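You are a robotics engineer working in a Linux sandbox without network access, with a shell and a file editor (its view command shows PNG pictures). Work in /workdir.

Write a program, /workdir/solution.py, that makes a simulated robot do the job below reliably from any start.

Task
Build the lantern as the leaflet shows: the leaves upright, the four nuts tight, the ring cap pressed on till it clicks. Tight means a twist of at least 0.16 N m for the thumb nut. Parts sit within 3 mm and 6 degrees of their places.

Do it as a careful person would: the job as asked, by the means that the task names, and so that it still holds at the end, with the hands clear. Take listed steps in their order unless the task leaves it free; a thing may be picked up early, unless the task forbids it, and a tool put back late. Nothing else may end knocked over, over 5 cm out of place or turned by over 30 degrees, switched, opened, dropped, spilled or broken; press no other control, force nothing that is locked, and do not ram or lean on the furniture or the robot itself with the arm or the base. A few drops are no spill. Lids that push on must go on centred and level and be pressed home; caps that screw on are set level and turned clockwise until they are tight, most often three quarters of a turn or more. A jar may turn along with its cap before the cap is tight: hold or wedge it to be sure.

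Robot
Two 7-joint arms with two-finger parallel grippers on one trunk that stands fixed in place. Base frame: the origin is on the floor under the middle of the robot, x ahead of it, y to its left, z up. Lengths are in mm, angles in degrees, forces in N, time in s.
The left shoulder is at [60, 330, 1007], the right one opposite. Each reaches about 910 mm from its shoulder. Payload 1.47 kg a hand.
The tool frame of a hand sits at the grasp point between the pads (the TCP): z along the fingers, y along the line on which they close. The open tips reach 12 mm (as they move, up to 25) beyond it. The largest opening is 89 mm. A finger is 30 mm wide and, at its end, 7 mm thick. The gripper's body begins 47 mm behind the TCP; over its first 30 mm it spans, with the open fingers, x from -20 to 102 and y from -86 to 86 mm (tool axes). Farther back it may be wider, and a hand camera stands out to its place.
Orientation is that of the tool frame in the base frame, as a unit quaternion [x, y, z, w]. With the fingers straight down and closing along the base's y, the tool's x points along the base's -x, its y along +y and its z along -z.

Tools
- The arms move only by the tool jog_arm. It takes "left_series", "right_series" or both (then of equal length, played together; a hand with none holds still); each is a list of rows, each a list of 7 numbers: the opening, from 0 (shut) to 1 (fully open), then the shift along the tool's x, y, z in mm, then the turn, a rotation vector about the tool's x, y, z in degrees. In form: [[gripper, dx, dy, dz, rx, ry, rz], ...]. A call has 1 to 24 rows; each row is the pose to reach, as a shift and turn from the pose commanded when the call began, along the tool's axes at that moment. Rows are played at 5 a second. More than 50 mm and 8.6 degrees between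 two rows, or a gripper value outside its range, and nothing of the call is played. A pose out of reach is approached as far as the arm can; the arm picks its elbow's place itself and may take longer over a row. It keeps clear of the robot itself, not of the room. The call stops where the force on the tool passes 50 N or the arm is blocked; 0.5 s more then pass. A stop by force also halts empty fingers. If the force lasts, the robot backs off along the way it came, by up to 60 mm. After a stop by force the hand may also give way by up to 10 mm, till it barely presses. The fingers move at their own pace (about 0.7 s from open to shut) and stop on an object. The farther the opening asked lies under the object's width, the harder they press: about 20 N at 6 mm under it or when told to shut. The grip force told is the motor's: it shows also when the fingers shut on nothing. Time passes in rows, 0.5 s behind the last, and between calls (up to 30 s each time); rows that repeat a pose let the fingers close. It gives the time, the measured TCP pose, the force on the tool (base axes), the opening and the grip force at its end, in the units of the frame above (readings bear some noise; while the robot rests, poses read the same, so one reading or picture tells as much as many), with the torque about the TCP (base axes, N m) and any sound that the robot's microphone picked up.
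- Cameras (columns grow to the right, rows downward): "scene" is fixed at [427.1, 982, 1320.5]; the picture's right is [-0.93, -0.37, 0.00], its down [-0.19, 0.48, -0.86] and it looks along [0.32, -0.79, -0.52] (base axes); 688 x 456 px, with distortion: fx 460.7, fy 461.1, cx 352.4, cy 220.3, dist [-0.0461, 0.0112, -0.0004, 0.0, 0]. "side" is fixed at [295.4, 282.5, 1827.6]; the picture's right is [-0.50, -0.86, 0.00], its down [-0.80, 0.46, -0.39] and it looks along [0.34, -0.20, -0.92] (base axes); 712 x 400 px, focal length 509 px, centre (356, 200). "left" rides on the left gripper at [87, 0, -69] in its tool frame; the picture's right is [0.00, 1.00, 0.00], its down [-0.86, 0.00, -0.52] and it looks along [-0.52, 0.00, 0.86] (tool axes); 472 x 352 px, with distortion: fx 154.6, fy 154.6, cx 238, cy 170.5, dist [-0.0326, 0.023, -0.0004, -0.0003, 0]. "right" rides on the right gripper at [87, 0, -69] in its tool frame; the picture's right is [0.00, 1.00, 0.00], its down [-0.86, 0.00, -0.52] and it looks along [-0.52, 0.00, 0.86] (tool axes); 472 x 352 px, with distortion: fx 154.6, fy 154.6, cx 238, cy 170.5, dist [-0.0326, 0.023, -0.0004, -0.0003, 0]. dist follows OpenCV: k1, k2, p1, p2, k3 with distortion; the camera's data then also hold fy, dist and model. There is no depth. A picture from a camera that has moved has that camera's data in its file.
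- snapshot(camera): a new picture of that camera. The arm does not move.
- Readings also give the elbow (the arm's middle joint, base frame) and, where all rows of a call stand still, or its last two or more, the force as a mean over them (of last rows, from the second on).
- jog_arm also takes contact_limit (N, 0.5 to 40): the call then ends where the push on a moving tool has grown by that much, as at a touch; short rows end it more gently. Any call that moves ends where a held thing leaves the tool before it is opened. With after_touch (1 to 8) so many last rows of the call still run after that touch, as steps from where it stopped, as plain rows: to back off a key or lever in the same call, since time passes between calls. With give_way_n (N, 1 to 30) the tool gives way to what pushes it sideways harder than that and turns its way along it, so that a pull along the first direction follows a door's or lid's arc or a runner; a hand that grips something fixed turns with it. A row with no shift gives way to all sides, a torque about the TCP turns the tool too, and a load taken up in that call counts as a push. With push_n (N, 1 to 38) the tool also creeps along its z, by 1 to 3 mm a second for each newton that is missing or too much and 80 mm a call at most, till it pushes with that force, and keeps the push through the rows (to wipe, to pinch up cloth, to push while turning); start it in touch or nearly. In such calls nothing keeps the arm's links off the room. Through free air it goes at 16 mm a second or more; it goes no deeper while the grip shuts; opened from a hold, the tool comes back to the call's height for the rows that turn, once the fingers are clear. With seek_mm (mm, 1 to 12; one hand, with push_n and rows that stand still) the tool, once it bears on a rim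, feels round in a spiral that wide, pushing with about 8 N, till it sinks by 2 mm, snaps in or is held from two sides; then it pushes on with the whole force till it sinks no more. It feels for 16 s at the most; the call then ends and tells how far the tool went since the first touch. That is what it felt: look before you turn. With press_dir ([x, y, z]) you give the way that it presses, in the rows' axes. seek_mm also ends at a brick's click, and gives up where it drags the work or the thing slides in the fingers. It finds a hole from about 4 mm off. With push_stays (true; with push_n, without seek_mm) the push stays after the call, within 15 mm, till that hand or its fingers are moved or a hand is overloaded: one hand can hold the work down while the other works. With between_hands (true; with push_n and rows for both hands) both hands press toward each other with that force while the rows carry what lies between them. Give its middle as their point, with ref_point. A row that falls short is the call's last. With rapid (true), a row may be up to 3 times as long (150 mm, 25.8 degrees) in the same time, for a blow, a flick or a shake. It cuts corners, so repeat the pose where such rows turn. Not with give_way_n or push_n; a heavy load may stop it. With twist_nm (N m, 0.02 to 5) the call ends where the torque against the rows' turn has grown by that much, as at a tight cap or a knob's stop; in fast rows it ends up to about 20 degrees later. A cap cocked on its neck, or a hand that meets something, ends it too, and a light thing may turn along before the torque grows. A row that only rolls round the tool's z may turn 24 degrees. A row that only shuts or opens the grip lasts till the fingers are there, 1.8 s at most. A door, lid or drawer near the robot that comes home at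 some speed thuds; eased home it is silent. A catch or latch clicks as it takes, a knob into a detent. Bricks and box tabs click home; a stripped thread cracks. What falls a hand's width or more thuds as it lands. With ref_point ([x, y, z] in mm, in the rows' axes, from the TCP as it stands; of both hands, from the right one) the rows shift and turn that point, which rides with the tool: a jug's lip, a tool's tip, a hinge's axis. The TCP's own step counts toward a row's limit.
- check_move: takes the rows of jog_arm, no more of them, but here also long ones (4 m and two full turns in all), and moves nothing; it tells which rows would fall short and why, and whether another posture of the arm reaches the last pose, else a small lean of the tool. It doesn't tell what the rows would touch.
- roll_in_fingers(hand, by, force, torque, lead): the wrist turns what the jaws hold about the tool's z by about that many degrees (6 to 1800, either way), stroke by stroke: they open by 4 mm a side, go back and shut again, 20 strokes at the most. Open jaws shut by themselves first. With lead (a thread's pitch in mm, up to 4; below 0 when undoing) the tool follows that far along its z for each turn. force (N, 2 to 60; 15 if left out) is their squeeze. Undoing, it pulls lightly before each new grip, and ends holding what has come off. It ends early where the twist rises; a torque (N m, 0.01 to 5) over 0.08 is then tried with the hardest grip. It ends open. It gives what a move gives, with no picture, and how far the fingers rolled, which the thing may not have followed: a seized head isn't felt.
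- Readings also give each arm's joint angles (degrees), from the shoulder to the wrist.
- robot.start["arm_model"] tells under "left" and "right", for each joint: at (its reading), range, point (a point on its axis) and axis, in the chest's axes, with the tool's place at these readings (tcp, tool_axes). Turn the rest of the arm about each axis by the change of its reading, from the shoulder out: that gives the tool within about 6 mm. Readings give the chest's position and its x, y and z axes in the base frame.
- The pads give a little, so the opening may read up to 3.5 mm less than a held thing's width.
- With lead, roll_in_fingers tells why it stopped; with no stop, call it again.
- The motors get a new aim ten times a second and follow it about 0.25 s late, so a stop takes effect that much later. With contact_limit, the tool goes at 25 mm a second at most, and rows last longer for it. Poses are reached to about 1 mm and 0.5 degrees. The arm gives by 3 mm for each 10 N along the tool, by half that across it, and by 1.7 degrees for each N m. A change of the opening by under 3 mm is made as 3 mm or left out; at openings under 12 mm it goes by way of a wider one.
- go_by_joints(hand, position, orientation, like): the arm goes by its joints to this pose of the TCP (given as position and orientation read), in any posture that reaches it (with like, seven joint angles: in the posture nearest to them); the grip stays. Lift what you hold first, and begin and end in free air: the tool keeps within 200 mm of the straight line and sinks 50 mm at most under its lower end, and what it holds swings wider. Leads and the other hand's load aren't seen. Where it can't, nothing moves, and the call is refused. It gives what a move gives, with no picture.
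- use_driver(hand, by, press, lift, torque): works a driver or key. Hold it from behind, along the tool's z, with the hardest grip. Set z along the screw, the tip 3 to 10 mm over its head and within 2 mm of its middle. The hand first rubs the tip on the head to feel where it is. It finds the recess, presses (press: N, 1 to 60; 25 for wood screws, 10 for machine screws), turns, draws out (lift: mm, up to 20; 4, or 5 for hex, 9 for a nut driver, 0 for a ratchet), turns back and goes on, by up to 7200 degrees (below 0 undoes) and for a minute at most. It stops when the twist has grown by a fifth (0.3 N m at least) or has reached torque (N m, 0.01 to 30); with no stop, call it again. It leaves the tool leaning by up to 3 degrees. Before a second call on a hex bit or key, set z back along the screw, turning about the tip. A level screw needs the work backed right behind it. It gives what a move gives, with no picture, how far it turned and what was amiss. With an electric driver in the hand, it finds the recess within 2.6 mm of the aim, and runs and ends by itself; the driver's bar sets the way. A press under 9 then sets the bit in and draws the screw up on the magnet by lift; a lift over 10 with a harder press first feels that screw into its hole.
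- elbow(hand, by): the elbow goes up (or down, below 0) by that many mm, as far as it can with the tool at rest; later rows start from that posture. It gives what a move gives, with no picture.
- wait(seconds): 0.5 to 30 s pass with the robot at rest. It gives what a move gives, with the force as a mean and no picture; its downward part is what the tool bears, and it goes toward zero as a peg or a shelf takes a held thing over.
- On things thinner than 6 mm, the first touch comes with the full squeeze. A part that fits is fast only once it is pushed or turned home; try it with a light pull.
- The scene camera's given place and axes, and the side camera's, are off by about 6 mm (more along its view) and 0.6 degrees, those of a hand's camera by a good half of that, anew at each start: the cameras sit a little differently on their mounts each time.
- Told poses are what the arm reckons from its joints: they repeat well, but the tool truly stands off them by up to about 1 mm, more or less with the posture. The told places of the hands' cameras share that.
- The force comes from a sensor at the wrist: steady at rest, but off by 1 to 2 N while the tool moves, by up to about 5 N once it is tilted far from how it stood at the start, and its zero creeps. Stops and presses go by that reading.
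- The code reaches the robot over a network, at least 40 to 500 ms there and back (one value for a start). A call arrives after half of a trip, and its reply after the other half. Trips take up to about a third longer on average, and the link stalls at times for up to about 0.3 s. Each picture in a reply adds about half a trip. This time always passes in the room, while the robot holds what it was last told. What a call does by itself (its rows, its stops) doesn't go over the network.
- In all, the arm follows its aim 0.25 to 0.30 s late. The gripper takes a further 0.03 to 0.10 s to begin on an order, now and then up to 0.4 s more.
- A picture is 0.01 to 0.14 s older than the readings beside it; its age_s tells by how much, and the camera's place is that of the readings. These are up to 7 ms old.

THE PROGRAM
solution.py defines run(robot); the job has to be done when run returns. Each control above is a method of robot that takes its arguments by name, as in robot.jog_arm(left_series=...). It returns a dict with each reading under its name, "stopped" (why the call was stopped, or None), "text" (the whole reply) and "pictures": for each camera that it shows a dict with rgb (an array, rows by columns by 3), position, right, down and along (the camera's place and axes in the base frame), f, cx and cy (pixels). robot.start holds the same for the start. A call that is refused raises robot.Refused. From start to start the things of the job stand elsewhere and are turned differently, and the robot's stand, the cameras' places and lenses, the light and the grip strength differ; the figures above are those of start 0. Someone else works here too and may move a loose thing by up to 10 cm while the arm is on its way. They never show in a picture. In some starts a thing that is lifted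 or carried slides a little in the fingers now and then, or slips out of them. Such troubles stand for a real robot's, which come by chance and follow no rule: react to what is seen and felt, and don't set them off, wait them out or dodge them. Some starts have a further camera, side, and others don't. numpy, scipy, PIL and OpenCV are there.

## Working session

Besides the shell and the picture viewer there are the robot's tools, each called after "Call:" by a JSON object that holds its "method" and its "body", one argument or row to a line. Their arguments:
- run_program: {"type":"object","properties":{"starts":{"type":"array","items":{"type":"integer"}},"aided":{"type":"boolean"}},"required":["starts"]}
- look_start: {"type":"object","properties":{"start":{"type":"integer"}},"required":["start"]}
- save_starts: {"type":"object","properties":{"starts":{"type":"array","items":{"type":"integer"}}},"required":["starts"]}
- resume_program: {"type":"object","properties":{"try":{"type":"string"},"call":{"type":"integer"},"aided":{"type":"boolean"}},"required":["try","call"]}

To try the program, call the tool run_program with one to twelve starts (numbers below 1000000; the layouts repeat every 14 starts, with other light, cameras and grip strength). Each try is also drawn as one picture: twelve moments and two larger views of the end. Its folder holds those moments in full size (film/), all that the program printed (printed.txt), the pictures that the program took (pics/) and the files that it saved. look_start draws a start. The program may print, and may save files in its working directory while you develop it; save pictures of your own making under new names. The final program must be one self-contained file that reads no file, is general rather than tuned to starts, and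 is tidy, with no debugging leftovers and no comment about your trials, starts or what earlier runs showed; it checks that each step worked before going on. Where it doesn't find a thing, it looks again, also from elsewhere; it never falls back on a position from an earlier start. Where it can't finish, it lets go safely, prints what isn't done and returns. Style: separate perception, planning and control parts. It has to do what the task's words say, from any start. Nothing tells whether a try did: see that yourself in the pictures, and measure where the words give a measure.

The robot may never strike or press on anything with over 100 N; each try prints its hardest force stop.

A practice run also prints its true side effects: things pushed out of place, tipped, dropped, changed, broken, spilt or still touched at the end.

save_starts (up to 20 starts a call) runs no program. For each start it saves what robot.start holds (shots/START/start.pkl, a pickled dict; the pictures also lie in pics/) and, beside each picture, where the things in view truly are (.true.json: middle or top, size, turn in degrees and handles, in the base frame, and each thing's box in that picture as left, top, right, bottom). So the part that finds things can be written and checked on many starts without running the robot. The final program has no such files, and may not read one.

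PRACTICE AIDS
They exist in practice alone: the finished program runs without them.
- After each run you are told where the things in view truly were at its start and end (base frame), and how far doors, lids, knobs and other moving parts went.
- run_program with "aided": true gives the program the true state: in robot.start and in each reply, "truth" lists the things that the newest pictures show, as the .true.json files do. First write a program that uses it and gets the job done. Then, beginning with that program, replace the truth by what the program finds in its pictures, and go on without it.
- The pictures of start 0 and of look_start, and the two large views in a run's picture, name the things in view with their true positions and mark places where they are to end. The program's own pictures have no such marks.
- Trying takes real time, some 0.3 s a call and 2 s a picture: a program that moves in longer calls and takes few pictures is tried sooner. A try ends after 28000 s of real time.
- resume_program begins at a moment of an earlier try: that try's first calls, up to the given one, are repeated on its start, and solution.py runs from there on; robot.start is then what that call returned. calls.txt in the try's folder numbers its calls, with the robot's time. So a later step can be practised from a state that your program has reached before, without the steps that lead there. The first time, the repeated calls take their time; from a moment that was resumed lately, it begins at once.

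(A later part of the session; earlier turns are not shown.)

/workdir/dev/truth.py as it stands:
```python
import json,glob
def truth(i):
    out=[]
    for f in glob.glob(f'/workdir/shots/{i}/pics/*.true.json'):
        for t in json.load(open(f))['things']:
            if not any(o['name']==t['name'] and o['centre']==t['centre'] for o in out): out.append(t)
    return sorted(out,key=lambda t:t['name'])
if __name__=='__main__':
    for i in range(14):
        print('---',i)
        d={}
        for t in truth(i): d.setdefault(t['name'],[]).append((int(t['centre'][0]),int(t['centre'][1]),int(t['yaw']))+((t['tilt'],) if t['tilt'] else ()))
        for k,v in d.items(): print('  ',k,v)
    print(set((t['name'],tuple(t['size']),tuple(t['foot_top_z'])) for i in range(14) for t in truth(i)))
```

```bash
cd /workdir; cat src/50_control.py; cat dev/hooks.py dev/build.sh
```

```text
# ======================================================================================
# Control: one hand
# ======================================================================================

class Trouble(Exception):
    """A step didn't go as planned."""


class Hand:
    """Moves one arm, and keeps its last readings, the pose that it was last told and what it holds."""

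    def __init__(self, robot, side):
        self.robot, self.side, self.arm, self.camera = robot, side, Arm(robot.start, side), Camera(side)
        self.read(robot.start)
        self.aim, self.opening, self.load, self.taken_from = self.at, FULL_OPENING, None, None
        self.mount = inverse(self.at) @ told_pose(robot.start["pictures"][side])

    def read(self, reply):
        reading = lambda name: np.array(reply[f"{self.side}_{name}"])
        self.at = pose(reading("position"), Rotation.from_quat(reading("orientation")).as_matrix())
        self.force, self.moment, self.width = reading("contact_force"), reading("moment"), float(reading("grip_width"))
        self.joints = reading("joint angles")
        self.reply = reply  # dev
        return reply

    def holds(self, width):
        return max(width - 4.5, width / 2) < self.width < width + 3.5

    def play(self, poses, **options):
        """Go through the poses; gives the last reply, whose "stopped" tells if that ended early."""
        for first in range(0, len(poses), 24):
            batch, back = poses[first:first + 24], inverse(self.aim)
            rows = [[min(self.opening / FULL_OPENING, 1.0), *(back @ T)[:3, 3].tolist(), *turn_vector(back @ T).tolist()]
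                    for T in batch]
            reply = self.read(self.robot.jog_arm(**{self.side + "_series": rows}, **options))
            self.aim = self.at if reply["stopped"] else batch[-1]
            if self.load and self.width < GRIPS[self.load.kind].width / 2:
                show(self, 'LOST')  # dev
                raise Trouble(f"the {self.load.kind} has left the fingers")
            if reply["stopped"]:
                show(self, '  stopped')  # dev
                break
        return reply

    def steps(self, goals, step):
        poses = [self.aim]
        for goal in goals:
            poses += self.arm.blend(poses[-1], goal, step)
        return poses[1:]

    def move(self, *goals, step=42.0):
        """Go through free air and come to rest."""
        reply = self.play(self.steps(goals, step) + [goals[-1]])
        if reply["stopped"] or distance(self.at, goals[-1]) > 6:
            show(self, 'move failed')  # dev
            raise Trouble(f"the {self.side} hand didn't get where it was sent ({reply['stopped']})")

    def ease(self, *goals):
        """Go slowly through what should be free air, and back off from a touch."""
        start = self.aim
        if self.play(self.steps(goals, 5.0) + [goals[-1]], contact_limit=5.0)["stopped"]:
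            self.move(start, step=15)
            raise Trouble(f"the {self.side} hand met something on its way")

    def press(self, goal):
        """Aim at a pose close by, and rest there till the force reads steady."""
        return self.play(self.steps([goal], 2.0) + [goal, goal])

    def set_fingers(self, opening):
        self.opening = opening
        self.play([self.aim])

    def rest(self):
        self.read(self.robot.wait(seconds=0.5))

    def swing_to(self, goal):
        """Go by the joints, into the posture that all other moves start from."""
        self.read(self.robot.go_by_joints(hand=self.side, position=goal[:3, 3].tolist(),
                                          orientation=Rotation.from_matrix(goal[:3, :3]).as_quat().tolist(),
                                          like=self.arm.posture(goal).tolist()))
        self.aim = goal

    def roll(self, angle, torque):
        """Screw on what the fingers are round; tells how far it went and whether the torque was reached."""
        reply = self.read(self.robot.roll_in_fingers(hand=self.side, by=angle, force=15, torque=torque, lead=THREAD_PITCH))
        self.aim, self.opening = self.at, self.width
        show(self, '  roll')  # dev
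        return reply["fingers rolled"], "torque asked" in (reply["stopped"] or "")

    def unwind(self):
        """Bring the last joint back to mid-range, the way round that it came."""
        twist = -self.arm.axes[0][2] * self.joints[6]
        count = int(abs(twist) / 20) + 1
        self.play([self.aim @ upright(0, 0, 0, twist * k / count) for k in range(1, count + 1)])


# ======================================================================================
# Control: both hands in the scene
# ======================================================================================

class Rig:
    """Takes the hands to places among the things, and takes pictures from there."""

    def __init__(self, robot, scene):
        self.robot, self.scene, self.surveys = robot, scene, 0
        self.hands = [Hand(robot, side) for side in ("right", "left")]
        self.arms = [hand.arm for hand in self.hands]

    def other(self, hand):
        return self.hands[1 - self.hands.index(hand)]

    def space(self, *without):
        things = [thing for thing in self.scene.things() if not thing.hand and thing not in without]
        return Space(things, self.scene.table, {hand.arm: hand.aim for hand in self.hands})

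    def planning_space(self, *without):
        """The space as it is for a hand that works while the other is parked."""
        things = [thing for thing in self.scene.things() if thing not in without]
        return Space(things, self.scene.table, {arm: arm.park for arm in self.arms})

    def route(self, hand, goal):
        load = hand.load and (hand.load.shape, hand.load.pose)
        return self.space().route(hand.arm, hand.aim, goal, hand.width if load else hand.opening, load)

    def travel(self, hand, goal):
        route = self.route(hand, goal)
        if not route:
            raise Trouble(f"there is no free way for the {hand.side} hand")
        hand.move(*route[0])
        if distance(hand.aim, goal) > 1:
            hand.ease(*route[1])

    def park(self, hand):
        if distance(hand.aim, hand.arm.park) > 1:
            self.travel(hand, hand.arm.park)
            if not hand.load and np.abs(hand.joints - hand.arm.posture(hand.arm.park)).max() > 35:
                log('  posture', hand.joints)  # dev
                hand.swing_to(hand.arm.park)

    def go_alone(self, hand, goal):
        self.park(self.other(hand))
        self.travel(hand, goal)

    def look(self, hand):
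        reply = self.robot.snapshot(camera=hand.side)
        picture = reply["pictures"][hand.side]
        tools = {each.side: each.at for each in self.hands}
        tools[hand.side] = told_pose(picture) @ inverse(hand.mount)
        view = View(hand.camera, picture, tools, {each.side: each.width for each in self.hands})
        view.reply = reply  # dev
        return view

    def survey(self):
        """Views of the whole table, from both hands; they start and end parked."""
        views = []
        for hand in self.hands:
            hand.opening = FULL_OPENING
            for T in survey_poses(hand.arm, self.scene.top(), self.surveys):
                hand.move(T)
                views.append(self.look(hand))
            hand.move(hand.arm.park)
        self.surveys += 1
        return views

    def look_round(self, target, count, hands, asides=(130, 190, 260)):
        """Views of a place from sides that lie as far apart as these hands can get."""
        views, azimuths = [], []
        space = self.space() if len(hands) == 1 else self.planning_space()
        options = [(hand, *option) for hand in hands for option in lookouts(hand.arm, hand.mount, space, target, asides)]
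        while options and len(views) < count:
            spread = lambda azimuth: min([abs(wrap(azimuth - used)) for used in azimuths] or [abs(wrap(azimuth - 180))])
            hand, azimuth, _, T = options.pop(np.argmax([min(spread(option[1]), 110) - 0.3 * option[2] for option in options]))
            if len(hands) > 1:
                self.park(self.other(hand))
            if self.route(hand, T):
                self.travel(hand, T)
                views.append(self.look(hand))
                azimuths.append(azimuth)
        return views

    def post_watcher(self, holder, target):
        """Bring the other hand to where it sees the holder's load from the side. Gives it, or None."""
        watcher, facing = self.other(holder), heading_of(holder.aim)
        merit = lambda azimuth, aside, _: min(abs(np.sin(np.radians(azimuth - facing))), 0.9) - aside / 300
        options = lookouts(watcher.arm, watcher.mount, self.space(), target, (200, 240, 280, 330))
        for azimuth, aside, T in sorted(options, key=lambda option: -merit(*option))[:6]:
            if self.route(watcher, T):
                log('  watcher', azimuth, aside, 'facing %.0f' % facing)  # dev
                self.travel(watcher, T)
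                return watcher
        log('  NO WATCHER')  # dev
        return None


import pickle, time, sys, copyreg, io, traceback
np.set_printoptions(precision=2,suppress=True,linewidth=250)
LOG=open('log.txt','w') if not globals().get('OFFLINE') else sys.stdout
QUIET=[False]
def log(*a):
    if not QUIET[0]: print(*a,file=LOG,flush=True)
def show(h,tag=''):
    extra=[l[:200] for l in h.reply['text'].split('\n') if not l.startswith(('left_','right_','t:','chest','left joints','right joints'))]
    log(tag,h.side[0],'t',h.reply['t'],h.at[:3,3],'d',h.at[:3,3]-h.aim[:3,3],'F',h.force,'M',h.moment,'w',h.width,*extra)
def p6(T): return np.r_[T[:3,3],turn_vector(T)]
NM={'lantern base':'base','lantern roof':'roof','corner post':'post','thumb nut':'nut','candle dish':'dish','lantern candle':'candle','ring cap':'cap','leaf pane':'pane'}
def truth_of(replies,kind,near):
    ts=[t for r in replies for t in r.get('truth',[]) if NM.get(t['name'])==kind]
    return min(ts,key=lambda t:np.linalg.norm(np.array(t['centre'])-near),default=None)
def tline(replies,part,T):
    c=apply(T,(0,0,part.shape.height/2 if part.kind!='base' else 81.5)); t=truth_of(replies,part.kind,c)
    if not t: return '%s ?'%part.kind
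    per={'base':90,'roof':90,'post':360,'pane':180,'cap':180}.get(part.kind)
    return '%s est-true %s yaw %s tilt %s foot %s'%(part.kind,(c-t['centre'])[:3 if part.kind!='base' else 2].round(1),per and round(wrap(yaw_of(T)-t['yaw'],per),1),t['tilt'],t['foot_top_z'][0])
class _P(pickle.Pickler):
    """Pickles the program's own classes by name, and leaves out the robot."""
    def persistent_id(self,o):
        if isinstance(o,type) and globals().get(o.__name__) is o and o.__module__==Part.__module__: return ('class',o.__name__)
        if o is self.robot: return ('robot',)
class _U(pickle.Unpickler):
    def persistent_load(self,k): return globals()[k[1]] if k[0]=='class' else self.robot
def dump(o,path,robot):
    p=_P(open(path,'wb'),2); p.robot=robot or object(); p.dump(o)
def undump(path,robot=None):
    u=_U(open(path,'rb')); u.robot=robot; return u.load()
COUNT=[0,0]
def keep(hd,tag,views,part,seat=None):
    COUNT[0]+=1; rs=[v.reply for v in views]
    dump(dict(scene=hd.scene,part=part,seat=seat,views=[(v.camera,v.reply['pictures'][v.camera.name],v.tools,v.openings) for v in views],truth=[r.get('truth') for r in rs]),'v%03d_%s.pkl'%(COUNT[0],tag),hd.rig.robot)
    T=hd.scene.lantern.pose@seat if seat is not None else part.pose_in(views[0].tools)
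    log('  v%03d'%COUNT[0],tag,*([tline(rs,part,T)]+([tline(rs,hd.scene.lantern,hd.scene.lantern.pose)] if tag[:3]!='pre' else []) if 'truth' in rs[0] else []))
def stock_log(job,views):
    COUNT[0]+=1; rs=[v.reply for v in views]
    dump(dict(scene=job.scene,views=[(v.camera,v.reply['pictures'][v.camera.name],v.tools,v.openings) for v in views]),'v%03d_stock.pkl'%COUNT[0],job.robot)
    if 'truth' in rs[0]: log('  v%03d'%COUNT[0],' | '.join(tline(rs,p,p.pose).replace('est-true ','').split(' tilt')[0].replace(' yaw None','') for p in [job.scene.lantern]+job.scene.loose))
def checkpoint(job,name,args):
    COUNT[1]+=1; t=job.robot.wait(seconds=0.5)['t']
    for h in job.rig.hands: h.reply={k:v for k,v in h.reply.items() if k not in ('pictures','truth')}
    dump(job,'c%02d.pkl'%COUNT[1],job.robot); log('== c%02d'%COUNT[1],name,args,'t',t)
_run=run
def run(robot):
    try: _run(robot)
    except Exception: log(traceback.format_exc()); raise
#!/bin/bash
# dev: sources + hooks (+ extra file); final: sources without the "# dev" lines
cd /workdir
if [ "$1" = final ]; then cat src/[0-9]*.py | grep -v '  # dev$' > solution.py
else cat src/[0-9]*.py dev/hooks.py $2 > solution.py; fi
python3 -m py_compile solution.py && wc -l solution.py
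```

```bash
cd /workdir; cat src/60_skills.py src/70_job.py
```

```text
# ======================================================================================
# Control: taking, setting down and fitting parts
# ======================================================================================

SEATED = 2.5
NUT_STARTS_AT, NUT_TORQUE = 5.5, 0.25
CAP_STARTS_AT, CAP_FORCE = 7.0, 17.0


def search_pattern(pitch=1.3):
    """Shifts round a point, the nearest first."""
    rings = ((1, range(0, 360, 60)), (np.sqrt(3), range(30, 360, 60)), (2.3, range(0, 360, 60)))
    return [radius * pitch * direction(heading) for radius, headings in rings for heading in headings]


def sink(hand, goal, entry):
    """Go straight down to a little below `goal`, slowly where a touch is likely. Tells whether there was one."""
    heights = [hand.aim[2, 3] - goal[2, 3]]
    while heights[-1] > -7:
        slow = heights[-1] < 9 or -3 < heights[-1] - entry < 8
        heights.append(heights[-1] - (1.2 if slow else 5.0))
    return bool(hand.play([raised(goal, height) for height in heights], contact_limit=3.0)["stopped"])


def lower(hand, goal, entry, probes):
    """Bring the load down till it sits with the tool at `goal`. Where it is held up, it follows the slant
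    that it bears on, or else tries up to `probes` places round about. Tells whether it sits."""
    hand.press(raised(goal, hand.aim[2, 3] - goal[2, 3]))
    free, pattern, offset, followed = hand.force, search_pattern()[:probes], np.zeros(3), 0
    while sink(hand, shifted(goal, offset), entry):
        hand.press(raised(shifted(goal, offset), hand.at[2, 3] - goal[2, 3] - 2.0))
        height, push = hand.at[2, 3] - goal[2, 3], hand.force - free
        sideways = push * (1, 1, 0)
        log('  lower h %.1f' % height, 'push', push, 'offset', offset)  # dev
        if np.linalg.norm(sideways) > 0.45 * max(push[2], 0) + 0.6 and followed < (3 if height < SEATED else 10):
            offset, followed = offset + 0.5 * unit(sideways), followed + 1
        elif push[2] < 1.5 and followed < 10:
            followed += 1
            continue
        elif height < SEATED:
            return True
        elif pattern:
            offset = pattern.pop(0)
        else:
            return False
        hand.move(raised(hand.aim, 5), raised(shifted(goal, offset), height + 3), step=3)
    raise Trouble(f"the {hand.load.kind} met nothing where it should sit")


class Handling:
    """What the hands do with the parts."""

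    def __init__(self, rig):
        self.rig, self.scene = rig, rig.scene

    def grasp(self, arm, part, hold):
        """Look at a part once more from close by, and shut the fingers on it. Gives the hand."""
        hand, grip = self.rig.hands[self.rig.arms.index(arm)], GRIPS[part.kind]
        hand.opening = grip.opening
        self.rig.go_alone(hand, raised(part.pose @ hold, look_height(part)))
        view = self.rig.look(hand)
        keep(self, 'pre_' + part.kind, [view], part)  # dev
        if not confirm([view], part, self.scene.things(), SEEN_FROM_THE_GRIP[part.kind], (6, 3, 1.5, 1.5)):
            raise Trouble(f"the {part.kind} isn't where it was")
        goal = part.pose @ hold
        hand.ease(raised(goal, hand.aim[2, 3] - goal[2, 3]), goal)
        hand.set_fingers(0)
        show(hand, '  shut')  # dev
        if not hand.holds(grip.width):
            self.let_go(hand, grip, look_height(part))
            raise Trouble(f"the fingers missed the {part.kind}")
        return hand

    def pick(self, plan):
        part = plan.part
        log('PICK', part.kind, part.xy, plan.arm.side, 'cost %.0f' % plan.cost, 'head %.0f -> %.0f' % (heading_of(part.pose @ plan.hold), heading_of(plan.goal @ plan.hold)), 'tilt %.0f' % (180 - lean_of(plan.hold)), 'to', plan.goal[:3, 3])  # dev
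        hand = self.grasp(plan.arm, part, plan.hold)
        hand.load, hand.taken_from, part.pose, part.hand = part, part.pose, inverse(plan.hold), hand.side
        hand.move(raised(hand.aim, GRIPS[part.kind].lift), step=8)
        return hand

    def let_go(self, hand, grip, rise):
        """Open the fingers and go straight up."""
        if hand.load:
            hand.load.pose, hand.load.hand, hand.load = hand.at @ hand.load.pose, None, None
        hand.play([hand.at])
        hand.set_fingers(grip.opening)
        hand.move(hand.arm.within_reach(raised(hand.aim, rise)), step=20)

    def set_down(self, hand, where):
        """Stand the load on the table, or in its rack, at the pose `where`."""
        part, goal = hand.load, where @ inverse(hand.load.pose)
        self.rig.go_alone(hand, raised(goal, ON_THE_TABLE.rise))
        if where[2, 3] > TABLE + 1:
            lower(hand, goal, RACK_THICK - RACK_FLOOR, 18)
        else:
            sink(hand, goal, 0)
        show(hand, '  set down %.1f' % (hand.at[2, 3] - goal[2, 3]))  # dev
        self.let_go(hand, GRIPS[part.kind], look_height(part))
        part.pose = pose((*part.xy, where[2, 3]), where[:3, :3])

    def carry(self, plan):
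        self.set_down(self.pick(plan), plan.goal)

    def tow(self, arm, hold, tow):
        """Lift the base a little by one rod and draw it along the table."""
        base, grip = self.scene.lantern, GRIPS["base"]
        log('TOW', p6(base.pose), 'to', [p6(T) for T in tow.sites], arm.side, 'tilt %.0f' % (180 - lean_of(hold)))  # dev
        hand = self.grasp(arm, base, hold)
        start, way = hand.aim, (tow.end - apply(base.pose, tow.rod)) * (1, 1, 0)
        hand.move(raised(start, grip.lift), step=2)
        show(hand, '  lifted')  # dev
        try:
            hand.move(raised(shifted(start, way), grip.lift), step=8)
            show(hand, '  towed')  # dev
        finally:
            base.pose = towed(base.pose, tow.rod, apply(hand.at @ inverse(hold), tow.rod), np.mean(TRAILER_LENGTHS))
            hand.play(hand.steps([raised(hand.aim, start[2, 3] - hand.aim[2, 3])], 2))
            self.let_go(hand, grip, 70)

    def tool_at(self, load, seat):
        """The tool's pose with its load on a seat of the lantern. A nut is screwed on with the tool upright."""
        T = self.scene.lantern.pose @ seat @ inverse(load.pose)
        if load.kind == "nut":
            T = tool_pose((0, 0, 0), heading_of(T))
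            T = shifted(T, (self.scene.lantern.pose @ seat)[:3, 3] - apply(T, load.pose[:3, 3]))
        return T

    def line_up(self, hand, watcher, seat, height):
        """Bring the load exactly over its seat, by what both hands see of it and of the lantern."""
        load = hand.load
        for _ in range(3):
            before = raised(self.tool_at(load, seat), height)
            hand.ease(before)
            own, watching = self.rig.look(hand), [self.rig.look(watcher)] if watcher else []
            keep(self, 'gauge_' + load.kind, [own] + watching, load)  # dev
            load_backing, lantern_backing = self.scene.gauge(own, watching, load)
            if load_backing < 0.25:
                raise Trouble(f"the {load.kind} doesn't sit in the fingers as it should")
            if lantern_backing < 0.4 and watcher:
                raise Trouble("the lantern isn't where it was")
            after = raised(self.tool_at(load, seat), height)
            if distance(before, after) < 3 and np.linalg.norm(turn_vector(inverse(before) @ after)) < 2.5:
                break
        hand.ease(after)

    def mount(self, hand, seat):
        """Fit the load on a seat of the lantern, and see that it stays there."""
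        part, fitting = hand.load, FITTINGS[hand.load.kind]
        first_touch = {"nut": NUT_STARTS_AT, "cap": CAP_STARTS_AT}.get(part.kind, 0)
        self.rig.go_alone(hand, raised(self.tool_at(part, seat), fitting.rise))
        watcher = self.rig.post_watcher(hand, raised(self.scene.lantern.pose @ seat, fitting.entry)[:3, 3])
        for probes in (6, 18):
            self.line_up(hand, watcher, seat, fitting.rise)
            if fitting.rise > fitting.entry + 40:
                self.line_up(hand, watcher, seat, fitting.entry + 15)
            goal = self.tool_at(part, seat)
            if lower(hand, raised(goal, first_touch), fitting.entry - first_touch, probes):
                break
            hand.move(raised(goal, fitting.rise), step=8)
        else:
            raise Trouble(f"the {part.kind} doesn't go into its place")
        if part.kind == "nut":
            self.rig.park(self.rig.other(hand))
            self.tighten(hand, goal)
            watcher = None
        elif part.kind == "cap":
            self.click_on(hand, goal)
        self.let_go(hand, GRIPS[part.kind], look_height(part))
        if part.kind == "nut":
            hand.unwind()
        views = [self.rig.look(each) for each in (hand, watcher) if each]
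        keep(self, 'done_' + part.kind, views, part, seat)  # dev
        height = self.scene.off_seat(views, part, seat)
        log('MOUNTED', part.kind, height, 't', hand.reply['t'])  # dev
        self.scene.add_to_lantern(part, seat)
        hand.move(hand.arm.within_reach(raised(hand.aim, max(fitting.rise - look_height(part), 0))))

    def tighten(self, hand, goal):
        nut, turned, tight = hand.load, 0, False
        nut.pose, nut.hand, hand.load = hand.at @ nut.pose, None, None
        while not tight and turned < 3600:
            angle, tight = hand.roll(1200, NUT_TORQUE)
            turned += max(angle, 360)
        log('  tight', tight, turned, 'h %.1f' % (hand.at[2, 3] - goal[2, 3]))  # dev

    def click_on(self, hand, goal):
        """Press the cap down till it snaps on."""
        while hand.force[2] < CAP_FORCE and hand.aim[2, 3] > goal[2, 3] - 20:
            reply = hand.press(raised(hand.aim, -2))
            show(hand, '  press %.1f' % (hand.at[2, 3] - goal[2, 3]))  # dev
            if "heard" in reply["text"] and hand.at[2, 3] < goal[2, 3] + SEATED:
                return
        raise Trouble("the cap doesn't click on")


# ======================================================================================
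# The job
# ======================================================================================

ATTEMPTS = 4
WORTH_A_TOW = 20.0


class Job:
    """The leaflet's steps, each tried anew after a fresh look if it fails."""

    def __init__(self, robot):
        self.robot, self.scene = robot, Scene()
        self.rig = Rig(robot, self.scene)
        self.handling = Handling(self.rig)

    def build(self):
        for hand in self.rig.hands:
            hand.swing_to(hand.arm.park)
        self.take_stock()
        self.persist(self.bring_base_in)
        for kind in SEATS:
            while self.scene.open_seats[kind]:
                self.persist(self.fit_one, kind)
        for hand in self.rig.hands:
            self.rig.park(hand)

    def persist(self, step, *arguments):
        for attempts_left in reversed(range(ATTEMPTS)):
            try:
                checkpoint(self, step.__name__, arguments)  # dev
                return step(*arguments)
            except (Trouble, self.robot.Refused) as trouble:
                log('TROUBLE', repr(trouble))  # dev
                if not attempts_left:
                    raise
                self.clear_hands()
                self.take_stock()

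    def take_stock(self):
        """Find the lantern and all parts that are still needed, looking from elsewhere while one is lacking."""
        scene, views = self.scene, []
        for _ in range(3):
            views += self.rig.survey()
            scene.update(views)
            if scene.lantern and not any(scene.lacking(kind) for kind in SEATS):
                break
        if not scene.lantern:
            raise Trouble("the base isn't to be found")
        for kind in RACKED:
            self.study(kind, views)
        log('STOCK', 'base', p6(scene.lantern.pose), {k: scene.lacking(k) for k in SEATS if scene.lacking(k)}, 't', self.rig.hands[1].reply['t'])  # dev
        stock_log(self, views)  # dev

    def study(self, kind, survey):
        """Take a closer look at the posts or the panes: where just they stand, and where the grooves are."""
        parts, scenery = self.scene.supply(kind), self.scene.things()
        if parts:
            middle = np.array([*np.mean([part.xy for part in parts], 0), TABLE + 70])
            views = survey + self.rig.look_round(middle, 3, self.rig.hands)
            fit(views, {part: FREEDOM[kind] for part in parts}, scenery, (2, 1.5), {view: ARM_SLACK for view in views})
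            leads = [orient_post(views, post, scenery) for post in parts if kind == "post"]
            log('  leads', np.array(leads))  # dev

    def bring_base_in(self):
        """Draw the base to where the hands reach all of its seats, unless it stands there already."""
        scene, arms = self.scene, self.rig.arms
        for tows_made in range(4):
            racked = {kind: [part.pose[:3, 3] for part in scene.supply(kind) or [scene.lantern]] for kind in RACKED}
            suppliers = {kind: min(arms, key=lambda arm: arm.range_to(racked[kind]).max()) for kind in RACKED}
            small = [part for part in scene.loose if part.kind in SMALL]
            now = site_cost(scene.lantern.pose, arms, suppliers, scene.table)
            tows = plan_tows(scene.lantern, arms, suppliers, self.rig.planning_space(scene.lantern, *small), small)
            log('SITE', now, 'best', tows and tows[0][0], len(tows))  # dev
            if now < np.inf and (tows_made or not tows or now < tows[0][0] + WORTH_A_TOW):
                return
            grips = ((tow, plan_rod_grip(arms, self.rig.planning_space(), scene.lantern, tow)) for _, tow in tows[:40])
            tow, grip = next((pair for pair in grips if pair[1]), (None, None))
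            if not tow:
                break
            for part in tow.in_the_way(small):
                plan = plan_aside(Planner(arms, self.rig.planning_space(part), part), tow.room)
                if not plan:
                    raise Trouble(f"there is no room to put the {part.kind} aside")
                self.handling.carry(plan)
            self.handling.tow(*grip, tow)
            self.clear_hands()
            self.take_stock()
        raise Trouble("the base can't be brought within reach")

    def fit_one(self, kind):
        """Mount one more part of a kind, by way of a spot on the table if one grip won't do."""
        scene, fitting = self.scene, FITTINGS[kind]
        for relays_made in range(3):
            planners = [Planner(self.rig.arms, self.rig.planning_space(part), part) for part in scene.supply(kind)]
            if not planners:
                raise Trouble(f"no {kind} is to be found")
            goals = [scene.lantern.pose @ seat for seat in scene.open_seats[kind]]
            i, j, plan = pair_up(planners, goals, fitting)
            relay = None if plan and relays_made else plan_relay(planners[i], goals[j], fitting, plan)
            if relay:
                self.handling.carry(relay)
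            elif plan:
                seat = inverse(scene.lantern.pose) @ plan.goal
                return self.handling.mount(self.handling.pick(plan), seat)
        raise Trouble(f"there is no way to bring the {kind} to its place")

    def clear_hands(self):
        """Put back what is still held, and park both hands."""
        for hand in self.rig.hands:
            hand.rest()
            if hand.load and hand.width < GRIPS[hand.load.kind].width / 2:
                self.scene.loose.remove(hand.load)
                hand.load = None
        for hand in self.rig.hands:
            if hand.load:
                self.handling.set_down(hand, hand.taken_from)
        for hand in self.rig.hands:
            self.rig.park(hand)

    def left_to_do(self):
        return ", ".join(f"{len(seats)} x {kind}" for kind, seats in self.scene.open_seats.items() if seats)


def run(robot):
    job = Job(robot)
    try:
        job.build()
        print("The lantern is built.")
    except (Trouble, robot.Refused) as trouble:
        print(f"Stopped: {trouble}. Not mounted: {job.left_to_do()}.")
        job.clear_hands()
```

```bash
cd /workdir; ls; ls tries 2>/dev/null | tail -8; cat dev/sum.py dev/test_gauge.py dev/gv.py dev/load.py dev/dry.py; nproc
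```

```text
__pycache__
dev
pics
runs
shots
solution.py
src
start0
view
"""One line per step of a run's log."""
import re,sys
num=lambda s:[float(x) for x in re.findall(r'-?\d+\.?\d*(?:e-?\d+)?',s)]
for run in sys.argv[1:]:
    print('#',run); cur=''
    def flush():
        global cur
        if cur: print(cur)
        cur=''
    for l in open(f'/workdir/runs/{run}/log.txt'):
        l=l.rstrip(); w=l.split()
        if not w: continue
        if l.startswith('=='): tag=w[1]; flush(); cur=tag
        elif w[0]=='PICK':
            if len(cur)>4: flush()
            m=re.search(r'\] (\w)\w+ cost (\d+).*tilt (\d+)',l); cur+=' %s %s t%s'%(w[1],m[1].upper(),m[3])
        elif re.match(r'  v\d+ gauge',l): cur+=' '+w[0]
        elif w[0]=='gauge':
            p=num(l[l.index('part'):l.index('base')]); s=num(l[l.index('sup'):]); cur+=' g%s(%.1f,%.1f,%.1f°|%.0f,%.0f)'%(w[1] if w[1]!='0' else '',p[0],p[2],p[4],s[0]*100,s[1]*100) if w[1]=='0' or s[0]>0.6 else ''
        elif w[0]=='lower': cur+=' %.0f'%float(w[2])+('' if 0 else 's' if (lambda p:(p[0]**2+p[1]**2)**.5>0.45*max(p[2],0)+0.6)(num(l[l.index('push'):])) else '')
        elif w[0]=='off_seat': p=num(l[l.index('['):]); cur+=' o(%.1f|%.0f)'%(p[2],p[6]*100)
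        elif w[0]=='MOUNTED': cur+=' OK %d'%float(w[-1])
        elif w[0]=='set' : cur+=' down %s'%w[2]
        elif w[0]=='tight': cur+=' tight '+' '.join(w[1:])
        elif w[0]=='press': cur+=' p'+w[1]+('*' if 'heard' in l else '')
        elif w[0] in('TROUBLE','LOST','NO','move','posture','Traceback'): cur+=' !!'+re.sub(r'\s+',' ',l)[:110]
        elif w[0]=='STOCK': flush(); print('  STOCK',[round(x) for x in num(l[:l.index('{')])][:6],l[l.index('{'):])
        elif w[0]=='TOW': flush(); cur='  TOW '+' '.join(w[-3:])
        elif w[0]=='confirm' and float(w[-1])<0.5: cur+=' ?%s%s'%(w[1],w[-1])
        elif 'heard' in l: cur+=' ['+l[l.index('heard'):][:30]+']'
    flush()
exec(open('/workdir/dev/load.py').read())
QUIET[0]=True
def rebuild(sc):
    for p in sc.loose: p.shape=SHAPES[p.kind]
rows={}
for run in sys.argv[2:]:
    fs=sorted(glob.glob(f'/workdir/runs/{run}/v*.pkl'))
    for prev,f in zip(fs,fs[1:]):
        kind=f.split('_')[-1][:-4]
        if '_gauge_' not in f or '_pre_' not in prev or (sys.argv[1]!='all' and kind not in sys.argv[1]): continue
        d=load_views(f); sc,vs,p=d['scene'],d['views'],d['part']; rebuild(sc); st=p.pose; t0=time.time()
        b=sc.gauge(vs[0],vs[1:],p); T=p.pose_in(vs[0].tools); rs=[{'truth':t} for t in d['truth']]
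        c=apply(T,(0,0,p.shape.height/2)); t=truth_of(rs,kind,c); tb=truth_of(rs,'base',c)
        if not t: continue
        e=c-t['centre']; eb=(sc.lantern.pose[:3,3]-tb['centre'])*(1,1,0) if tb else 0*e
        R=turn((0,0,heading_of(vs[0].tools[p.hand]))); rel=R.T@(e-eb); tr=np.array(sc.trials)
        ch=p6(inverse(p.own_axes())@inverse(st)@p.pose@p.own_axes())
        rows.setdefault(kind,[]).append(rel)
        print(run[9:],f.split('/')[-1][1:4],kind,'t%.0f'%(180-lean_of(st)),'hyp',tr.argmax(),'moved %.1f %.1f %.1f°'%(ch[0],ch[2],ch[4]),'err',rel.round(1),'sup %.2f %.2f'%tuple(b),'lead %.2f %.2f'%(tr[0]-tr[1],tr[0]-tr[2:].max()),'%.1fs'%(time.time()-t0))
for k,v in rows.items(): print(k,'mean',np.mean(v,0),'sd',np.std(v,0))
exec(open('/workdir/dev/load.py').read())
def crop(v,parts,scenery,centre,half=(80,110),k=3):
    im=overlay(v,parts,scenery,k); u=(v.project(np.array([centre]))[0][0]*k).astype(int)
    im=cv2.copyMakeBorder(im,600,600,600,600,0); return im[600+u[1]-half[1]*k:600+u[1]+half[1]*k,600+u[0]-half[0]*k:600+u[0]+half[0]*k]
if __name__=='__main__':
    ims=[]
    for a in sys.argv[1:]:
        run,n=a.split(':'); d=load_views(glob.glob(f'/workdir/runs/{run}/v{int(n):03d}_*')[0]); sc,vs,p=d['scene'],d['views'],d['part']
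        sc.gauge(vs[0],vs[1:],p)
        for v in vs: ims.append(crop(v,[p,sc.lantern],sc.things(),apply(p.pose_in(v.tools),(0,0,p.shape.height*0.3)),(70,95),2))
    tile(ims,6 if len(ims)>4 else 4)
import sys,pickle,glob,time
sys.path.insert(0,'/workdir/dev')
for f in sorted(glob.glob('/workdir/src/[0-9]*.py')): exec(compile(open(f).read(),f,'exec'))
OFFLINE=True
exec(open('/workdir/dev/hooks.py').read())
from truth import truth
np.set_printoptions(precision=2,suppress=True,linewidth=200)
MOUNT=pose((87,0,-69),np.array([[0,1,0],[-0.8554,0,-0.518],[-0.518,0,0.8554]]).T)
NM={'lantern base':'base','lantern roof':'roof','corner post':'post','thumb nut':'nut','candle dish':'dish','lantern candle':'candle','ring cap':'cap','leaf pane':'pane'}
def true_parts(s): return [Part(NM[t['name']],upright(*t['centre'][:2],t['foot_top_z'][0],t['yaw'])) for t in truth(s%14)]
def survey_views(s,run='004'):
    cams={n:Camera(n) for n in ('left','right','scene')}; vs=[]
    for side,pic in pickle.load(open(f'/workdir/runs/{run}_start{s}/survey.pkl','rb')):
        vs.append(View(cams[side],pic,{side:told_pose(pic)@inverse(MOUNT)} if side!='scene' else {},{side:88.8}))
    for c in cams.values(): learn_table_tint(c,[v for v in vs if v.camera is c])
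    return vs
def overlay(v,parts,scenery=(),k=2,reach=2.5):
    im=cv2.resize(np.clip(v.image,0,255).astype(np.uint8)[:,:,::-1],None,fx=k,fy=k,interpolation=cv2.INTER_CUBIC).copy()
    ob=v.obstacles(dict.fromkeys([*parts,*scenery]))
    for p in parts:
        e=Edges(v,p,ob,reach)
        for u,m,w in zip(e.pixels,e.miss,e.weight):
            cv2.circle(im,tuple((((u+.5)*k-.5)*16).astype(int).tolist()),12,(0,255,0) if abs(m)<.9 and w>.2 else (0,0,255),-1,cv2.LINE_AA,4)
    return im
def tile(ims,cols,out='/workdir/view/a.png'):
    h=max(i.shape[0] for i in ims); w=max(i.shape[1] for i in ims)
    ims=[cv2.copyMakeBorder(i,0,h-i.shape[0],0,w-i.shape[1],0) for i in ims]
    while len(ims)%cols: ims.append(ims[0]*0)
    cv2.imwrite(out,np.vstack([np.hstack(ims[k:k+cols]) for k in range(0,len(ims),cols)]))
g8=lambda m: cv2.cvtColor(np.clip(m*255,0,255).astype(np.uint8),cv2.COLOR_GRAY2BGR)
def load_views(path):
    d=undump(path); d['views']=[View(*v) for v in d['views']]; return d
"""Planning only: perfect perception, moves happen at once."""
exec(open('/workdir/dev/load.py').read())
import os
class FakeRobot:
    class Refused(Exception): pass
    def __init__(s,n): s.start=pickle.load(open(f'/workdir/shots/{n%14}/start.pkl','rb'))
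    def wait(s,seconds): return s.start
def checkpoint(*a): pass
def stock(s):
    src=s if os.path.exists(f'/tmp/stock{s}.pkl') else 1
    parts,racks,tb=pickle.load(open(f'/tmp/stock{src}.pkl','rb')); table=TableTop.__new__(TableTop); table.__dict__=tb
    if src==s: parts=[Part(*p) for p in parts]
    else:
        parts=true_parts(s); table.leaflet=table.leaflet*0+(980-table.origin[0]-table.cell*np.arange(len(table.leaflet)))[:,None]
        sp=Space(parts,table,{}); parts.append(Part('nut',free_spots([Arm(FakeRobot(s).start,k) for k in ('left','right')],sp,Part('nut',np.eye(4)),(700,200))[0]))
    return parts,table
def dry(s,parts,table,verbose=True):
    job=Job(FakeRobot(s)); sc=job.scene; rig=job.rig; hd=job.handling; out=[]
    sc.table=table; sc.lantern=[p for p in parts if p.kind=='base'][0]; sc.loose=[p for p in parts if p.kind!='base']; sc.racks=[rack_under(p) for p in parts if p.kind in RACKED]
    def play(h,poses,**o):
        for T in poses: assert h.arm.spare(T)>-4,('reach',h.arm.spare(T),p6(T))
        h.aim=h.at=poses[-1]; h.width=GRIPS[h.load.kind].width if h.load else h.opening; return dict(stopped=None)
    Hand.play=play; Hand.rest=lambda h:None; Hand.holds=lambda h,w:True
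    def swing(h,g): h.aim=h.at=g
    Hand.swing_to=swing; Hand.unwind=lambda h:None; Hand.roll=lambda h,a,t:(a,True); Rig.look=lambda r,h:None
    G=globals(); G.update(keep=lambda *a:None,show=lambda *a:None,confirm=lambda *a:True,lower=lambda h,g,e,p:h.play([g]) or 1,sink=lambda h,g,e:h.play([g]))
    Scene.gauge=lambda *a:(1,1); Scene.off_seat=lambda *a:0; Handling.click_on=lambda *a:None
    def ts():
        for kind in RACKED:
            n=len(rig.look_round(np.array([*np.mean([p.xy for p in sc.supply(kind) or [sc.lantern]],0),810]),3,rig.hands))
            if n<3: out.append('only %d views of %s'%(n,kind))
    job.take_stock=ts
    def lg(*a):
        if a[0]=='PICK': out.append('%s%s%s%s'%(a[1][:3],a[3][0].upper(),a[6][5:] if a[6][5:]!='0' else '','' if a[8][2]>741 else '>')+'/'+a[4][5:])
        elif a[0]=='TOW': out.append('TOW%s(%d,%d,%d)'%(a[4][0].upper(),*a[3][0][:2],wrap(a[3][0][5],90)))
        elif a[0]=='SITE': out.append('[%.0f/%.0f]'%(a[1],a[3] or -1))
        elif a[0] in('TROUBLE','  NO WATCHER'): out.append('!'+str(a[-1]).strip())
    G['log']=lg; t0=time.time()
    try: job.build(); ok=True
    except Trouble as e: ok=False
    if verbose or not ok: print(s,'OK' if ok else 'FAIL','%.0fs'%(time.time()-t0),' '.join(out),flush=True)
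    return ok
if __name__=='__main__':
    for s in map(int,sys.argv[1:]): dry(s,*stock(s))
2
```

```bash
cd /workdir; ls runs | tail -20; ls runs/013_start0 | head -50
```

```text
004_start2
004_start3
004_start4
004_start5
004_start6
004_start7
004_start8
004_start9
005_start7
006_start7
007_start7
008_start7
009_start7
010_start7
011_start7
012_start7
013_start0
013_start1
013_start3
013_start8
c01.pkl
c02.pkl
c03.pkl
c04.pkl
c05.pkl
c06.pkl
c07.pkl
c08.pkl
c09.pkl
c10.pkl
c11.pkl
c12.pkl
c13.pkl
c14.pkl
c15.pkl
c16.pkl
c17.pkl
calls.txt
film
film.png
log.txt
pics
printed.txt
solution.py
v001_stock.pkl
v002_pre_nut.pkl
v003_pre_nut.pkl
v004_pre_candle.pkl
v005_pre_base.pkl
v006_stock.pkl
v007_pre_dish.pkl
v008_gauge_dish.pkl
v009_gauge_dish.pkl
v010_done_dish.pkl
v011_pre_candle.pkl
v012_gauge_candle.pkl
v013_gauge_candle.pkl
v014_done_candle.pkl
v015_pre_post.pkl
v016_gauge_post.pkl
v017_done_post.pkl
v018_pre_post.pkl
v019_gauge_post.pkl
v020_done_post.pkl
v021_pre_post.pkl
v022_gauge_post.pkl
v023_gauge_post.pkl
v024_done_post.pkl
v025_pre_post.pkl
v026_gauge_post.pkl
```

```bash
cd /workdir; time python3 dev/test_gauge.py all 013_start0 013_start1 013_start3 013_start8 2>&1 | tail -90
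```

```text
0 008 dish t0 hyp 0 moved 0.7 -0.1 0.0° err [0.1 0.1 0.7] sup 0.86 0.86 lead 0.10 0.05 0.4s
0 012 candle t0 hyp 0 moved 1.7 0.0 -0.0° err [ 0.2  0.3 -1. ] sup 0.76 0.90 lead 0.08 0.04 0.7s
0 016 post t6 hyp 0 moved 1.7 -0.0 -0.0° err [-0.7  0.2  0.7] sup 0.74 0.87 lead 0.07 0.01 0.8s
0 019 post t30 hyp 1 moved -1.9 1.8 -0.8° err [ 0.2  0.2 -0.3] sup 0.68 0.76 lead -0.02 0.01 1.1s
0 022 post t0 hyp 0 moved 1.2 0.0 0.0° err [-0.   0.2 -0.6] sup 0.76 0.73 lead 0.12 0.07 0.7s
0 026 post t30 hyp 3 moved -0.6 2.6 0.0° err [0.9 0.5 0. ] sup 0.58 0.77 lead 0.00 -0.04 1.1s
0 029 pane t0 hyp 2 moved 1.2 -0.9 -0.0° err [0.1 1.  1.3] sup 0.93 0.64 lead 0.04 -0.02 0.7s
0 032 pane t0 hyp 2 moved -0.1 1.9 0.1° err [0.8 0.  0.7] sup 0.85 0.69 lead -0.11 -0.16 0.7s
0 035 pane t0 hyp 3 moved -4.7 2.7 0.1° err [1.1 0.5 1.1] sup 0.94 0.68 lead -0.14 -0.19 0.8s
0 039 pane t6 hyp 3 moved -2.4 1.9 -0.0° err [-0.5  0.7  0.7] sup 0.83 0.61 lead 0.02 -0.03 0.8s
0 043 roof t12 hyp 0 moved -0.4 0.4 0.1° err [ 0.7  1.3 -0.7] sup 0.72 0.60 lead 0.10 0.06 1.7s
0 046 nut t0 hyp 4 moved 3.4 -3.8 0.0° err [-3.3  0.9 -3.4] sup 0.95 0.68 lead -0.01 -0.06 0.8s
0 050 nut t0 hyp 0 moved -0.3 -0.0 0.0° err [-113.9 -117.    29.5] sup 0.96 0.74 lead 0.08 0.03 0.7s
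0 053 nut t0 hyp 0 moved 1.5 -0.0 0.0° err [-0.7  0.7 -0.6] sup 0.99 0.62 lead 0.09 0.04 0.8s
0 058 nut t0 hyp 0 moved 1.4 -0.0 0.0° err [ 0.7  0.2 -1.2] sup 0.90 0.69 lead 0.10 0.05 0.8s
0 061 cap t0 hyp 0 moved 1.0 0.0 -0.0° err [ 1.2  0.9 -0. ] sup 0.49 0.71 lead 0.09 0.07 0.8s
1 010 dish t0 hyp 0 moved 0.2 -0.1 0.0° err [1.1 1.  0.3] sup 0.94 0.87 lead 0.17 0.06 0.6s
1 014 candle t0 hyp 0 moved -0.9 -0.1 -0.0° err [ 1.6 -0.1  0.7] sup 0.86 0.93 lead 0.18 0.14 0.6s
1 019 post t6 hyp 0 moved 0.0 0.0 -0.0° err [-0.9 -1.   0.1] sup 0.77 0.87 lead 0.07 0.02 0.7s
1 022 post t30 hyp 5 moved -1.2 -1.4 -0.0° err [-0.1 -0.2 -1.6] sup 0.49 0.84 lead 0.02 -0.01 1.0s
1 025 post t30 hyp 0 moved 1.0 -0.0 -0.0° err [-0.3 -0.5  1.8] sup 0.45 0.76 lead 0.05 0.02 0.9s
1 028 post t42 hyp 2 moved -2.2 2.1 0.1° err [-1.   0.3  1.3] sup 0.79 0.67 lead 0.06 -0.02 0.8s
1 032 pane t6 hyp 5 moved 0.1 -1.8 0.0° err [0.1 1.  2.2] sup 0.86 0.71 lead -0.03 -0.06 0.7s
1 035 pane t6 hyp 0 moved 0.9 0.1 -0.0° err [-0.7  0.4  1.1] sup 0.95 0.71 lead 0.09 0.04 0.8s
1 038 pane t12 hyp 10 moved -1.0 1.7 0.0° err [-0.8 -0.5  1.8] sup 0.98 0.69 lead -0.07 -0.12 1.1s
3 009 dish t0 hyp 0 moved 2.1 0.0 -0.0° err [-0.5  0.3 -1.1] sup 0.92 0.71 lead 0.10 0.05 0.6s
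3 013 candle t0 hyp 0 moved 3.7 -0.1 -0.0° err [ 0.9 -0.3  0.2] sup 0.77 0.77 lead 0.08 0.04 0.6s
3 017 post t0 hyp 0 moved -1.0 0.0 0.0° err [0.2 0.6 1.3] sup 0.81 0.77 lead 0.10 0.02 0.6s
3 020 post t0 hyp 0 moved 1.6 0.0 -0.0° err [ 0.  -0.2  0.3] sup 0.87 0.68 lead 0.10 0.04 0.7s
3 023 post t18 hyp 0 moved -1.6 -0.0 -0.0° err [ 0.6 -0.1  0.7] sup 0.65 0.76 lead 0.11 0.06 1.1s
3 026 post t12 hyp 0 moved 0.1 0.0 -0.0° err [-0.2  0.4 -0.5] sup 0.57 0.81 lead 0.02 0.06 1.0s
3 029 pane t0 hyp 3 moved -1.5 3.0 0.0° err [1.  0.8 0.8] sup 0.69 0.67 lead -0.10 -0.14 0.7s
3 033 pane t0 hyp 0 moved 4.4 -0.1 -0.0° err [-1.  -0.3  1.9] sup 0.64 0.60 lead 0.06 0.02 0.8s
3 037 pane t0 hyp 2 moved 0.6 1.9 0.0° err [2.2 0.8 1.4] sup 0.72 0.62 lead -0.10 -0.15 0.7s
3 040 pane t0 hyp 0 moved 4.9 0.0 -0.0° err [1.1 0.  0.2] sup 0.67 0.59 lead 0.11 0.06 0.7s
3 044 roof t0 hyp 0 moved -0.4 -0.2 -0.0° err [1.2 1.7 0.9] sup 0.69 0.58 lead 0.06 0.00 1.2s
3 047 nut t0 hyp 4 moved 3.4 -2.8 -0.0° err [-3.2  0.5 -3.2] sup 0.98 0.62 lead -0.02 -0.21 0.8s
3 050 nut t0 hyp 0 moved 0.6 -0.0 0.0° err [ 28.5 113.   30.3] sup 0.92 0.64 lead 0.15 0.02 0.6s
3 054 nut t0 hyp 4 moved 1.9 -2.2 0.0° err [-2.  -0.1 -2.6] sup 0.98 0.69 lead 0.01 -0.06 0.8s
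3 057 nut t0 hyp 0 moved 0.8 -0.0 0.0° err [-0.3 -0.7 -0.5] sup 1.00 0.63 lead 0.17 0.05 0.8s
3 060 cap t0 hyp 1 moved 0.1 -0.2 -3.2° err [1.4 0.9 0.3] sup 0.60 0.62 lead -0.15 -0.05 0.8s
8 011 dish t0 hyp 0 moved -1.3 -0.1 0.0° err [ 0.1 -0.   0. ] sup 0.94 0.81 lead 0.10 0.05 0.7s
8 015 candle t0 hyp 0 moved 1.2 -0.0 -0.0° err [ 0.  -0.3 -0.1] sup 0.85 0.83 lead 0.11 0.07 0.6s
8 020 post t6 hyp 0 moved 0.0 -0.0 -0.0° err [-2.1 -0.2 -0.9] sup 0.79 0.82 lead 0.07 0.01 0.6s
8 023 post t0 hyp 5 moved 1.0 -12.4 0.0° err [-2.9 -1.2  3.6] sup 0.61 0.68 lead 0.08 -0.13 0.7s
8 030 post t30 hyp 1 moved -2.7 0.1 -0.9° err [-1.5 -0.4 -0.4] sup 0.60 0.81 lead -0.02 0.00 1.1s
8 033 post t24 hyp 0 moved 1.1 -0.0 -0.0° err [-1.2  0.5  1. ] sup 0.39 0.77 lead 0.02 0.03 1.1s
8 036 pane t6 hyp 8 moved -1.2 -20.7 0.1° err [-1.3  0.5  0.3] sup 0.87 0.68 lead 0.11 -0.20 0.7s
dish mean [ 0.2   0.35 -0.02] sd [0.57 0.4  0.69]
candle mean [ 0.69 -0.11 -0.04] sd [0.61 0.24 0.62]
post mean [-0.57 -0.06  0.41] sd [0.98 0.51 1.2 ]
pane mean [0.17 0.41 1.12] sd [1.02 0.47 0.59]
roof mean [0.94 1.51 0.07] sd [0.29 0.17 0.81]
nut mean [-11.78  -0.32   6.03] sd [39.84 57.5  13.82]
cap mean [1.31 0.94 0.12] sd [0.11 0.   0.14]
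real	0m39.790s
user	0m39.604s
sys	0m0.211s
```

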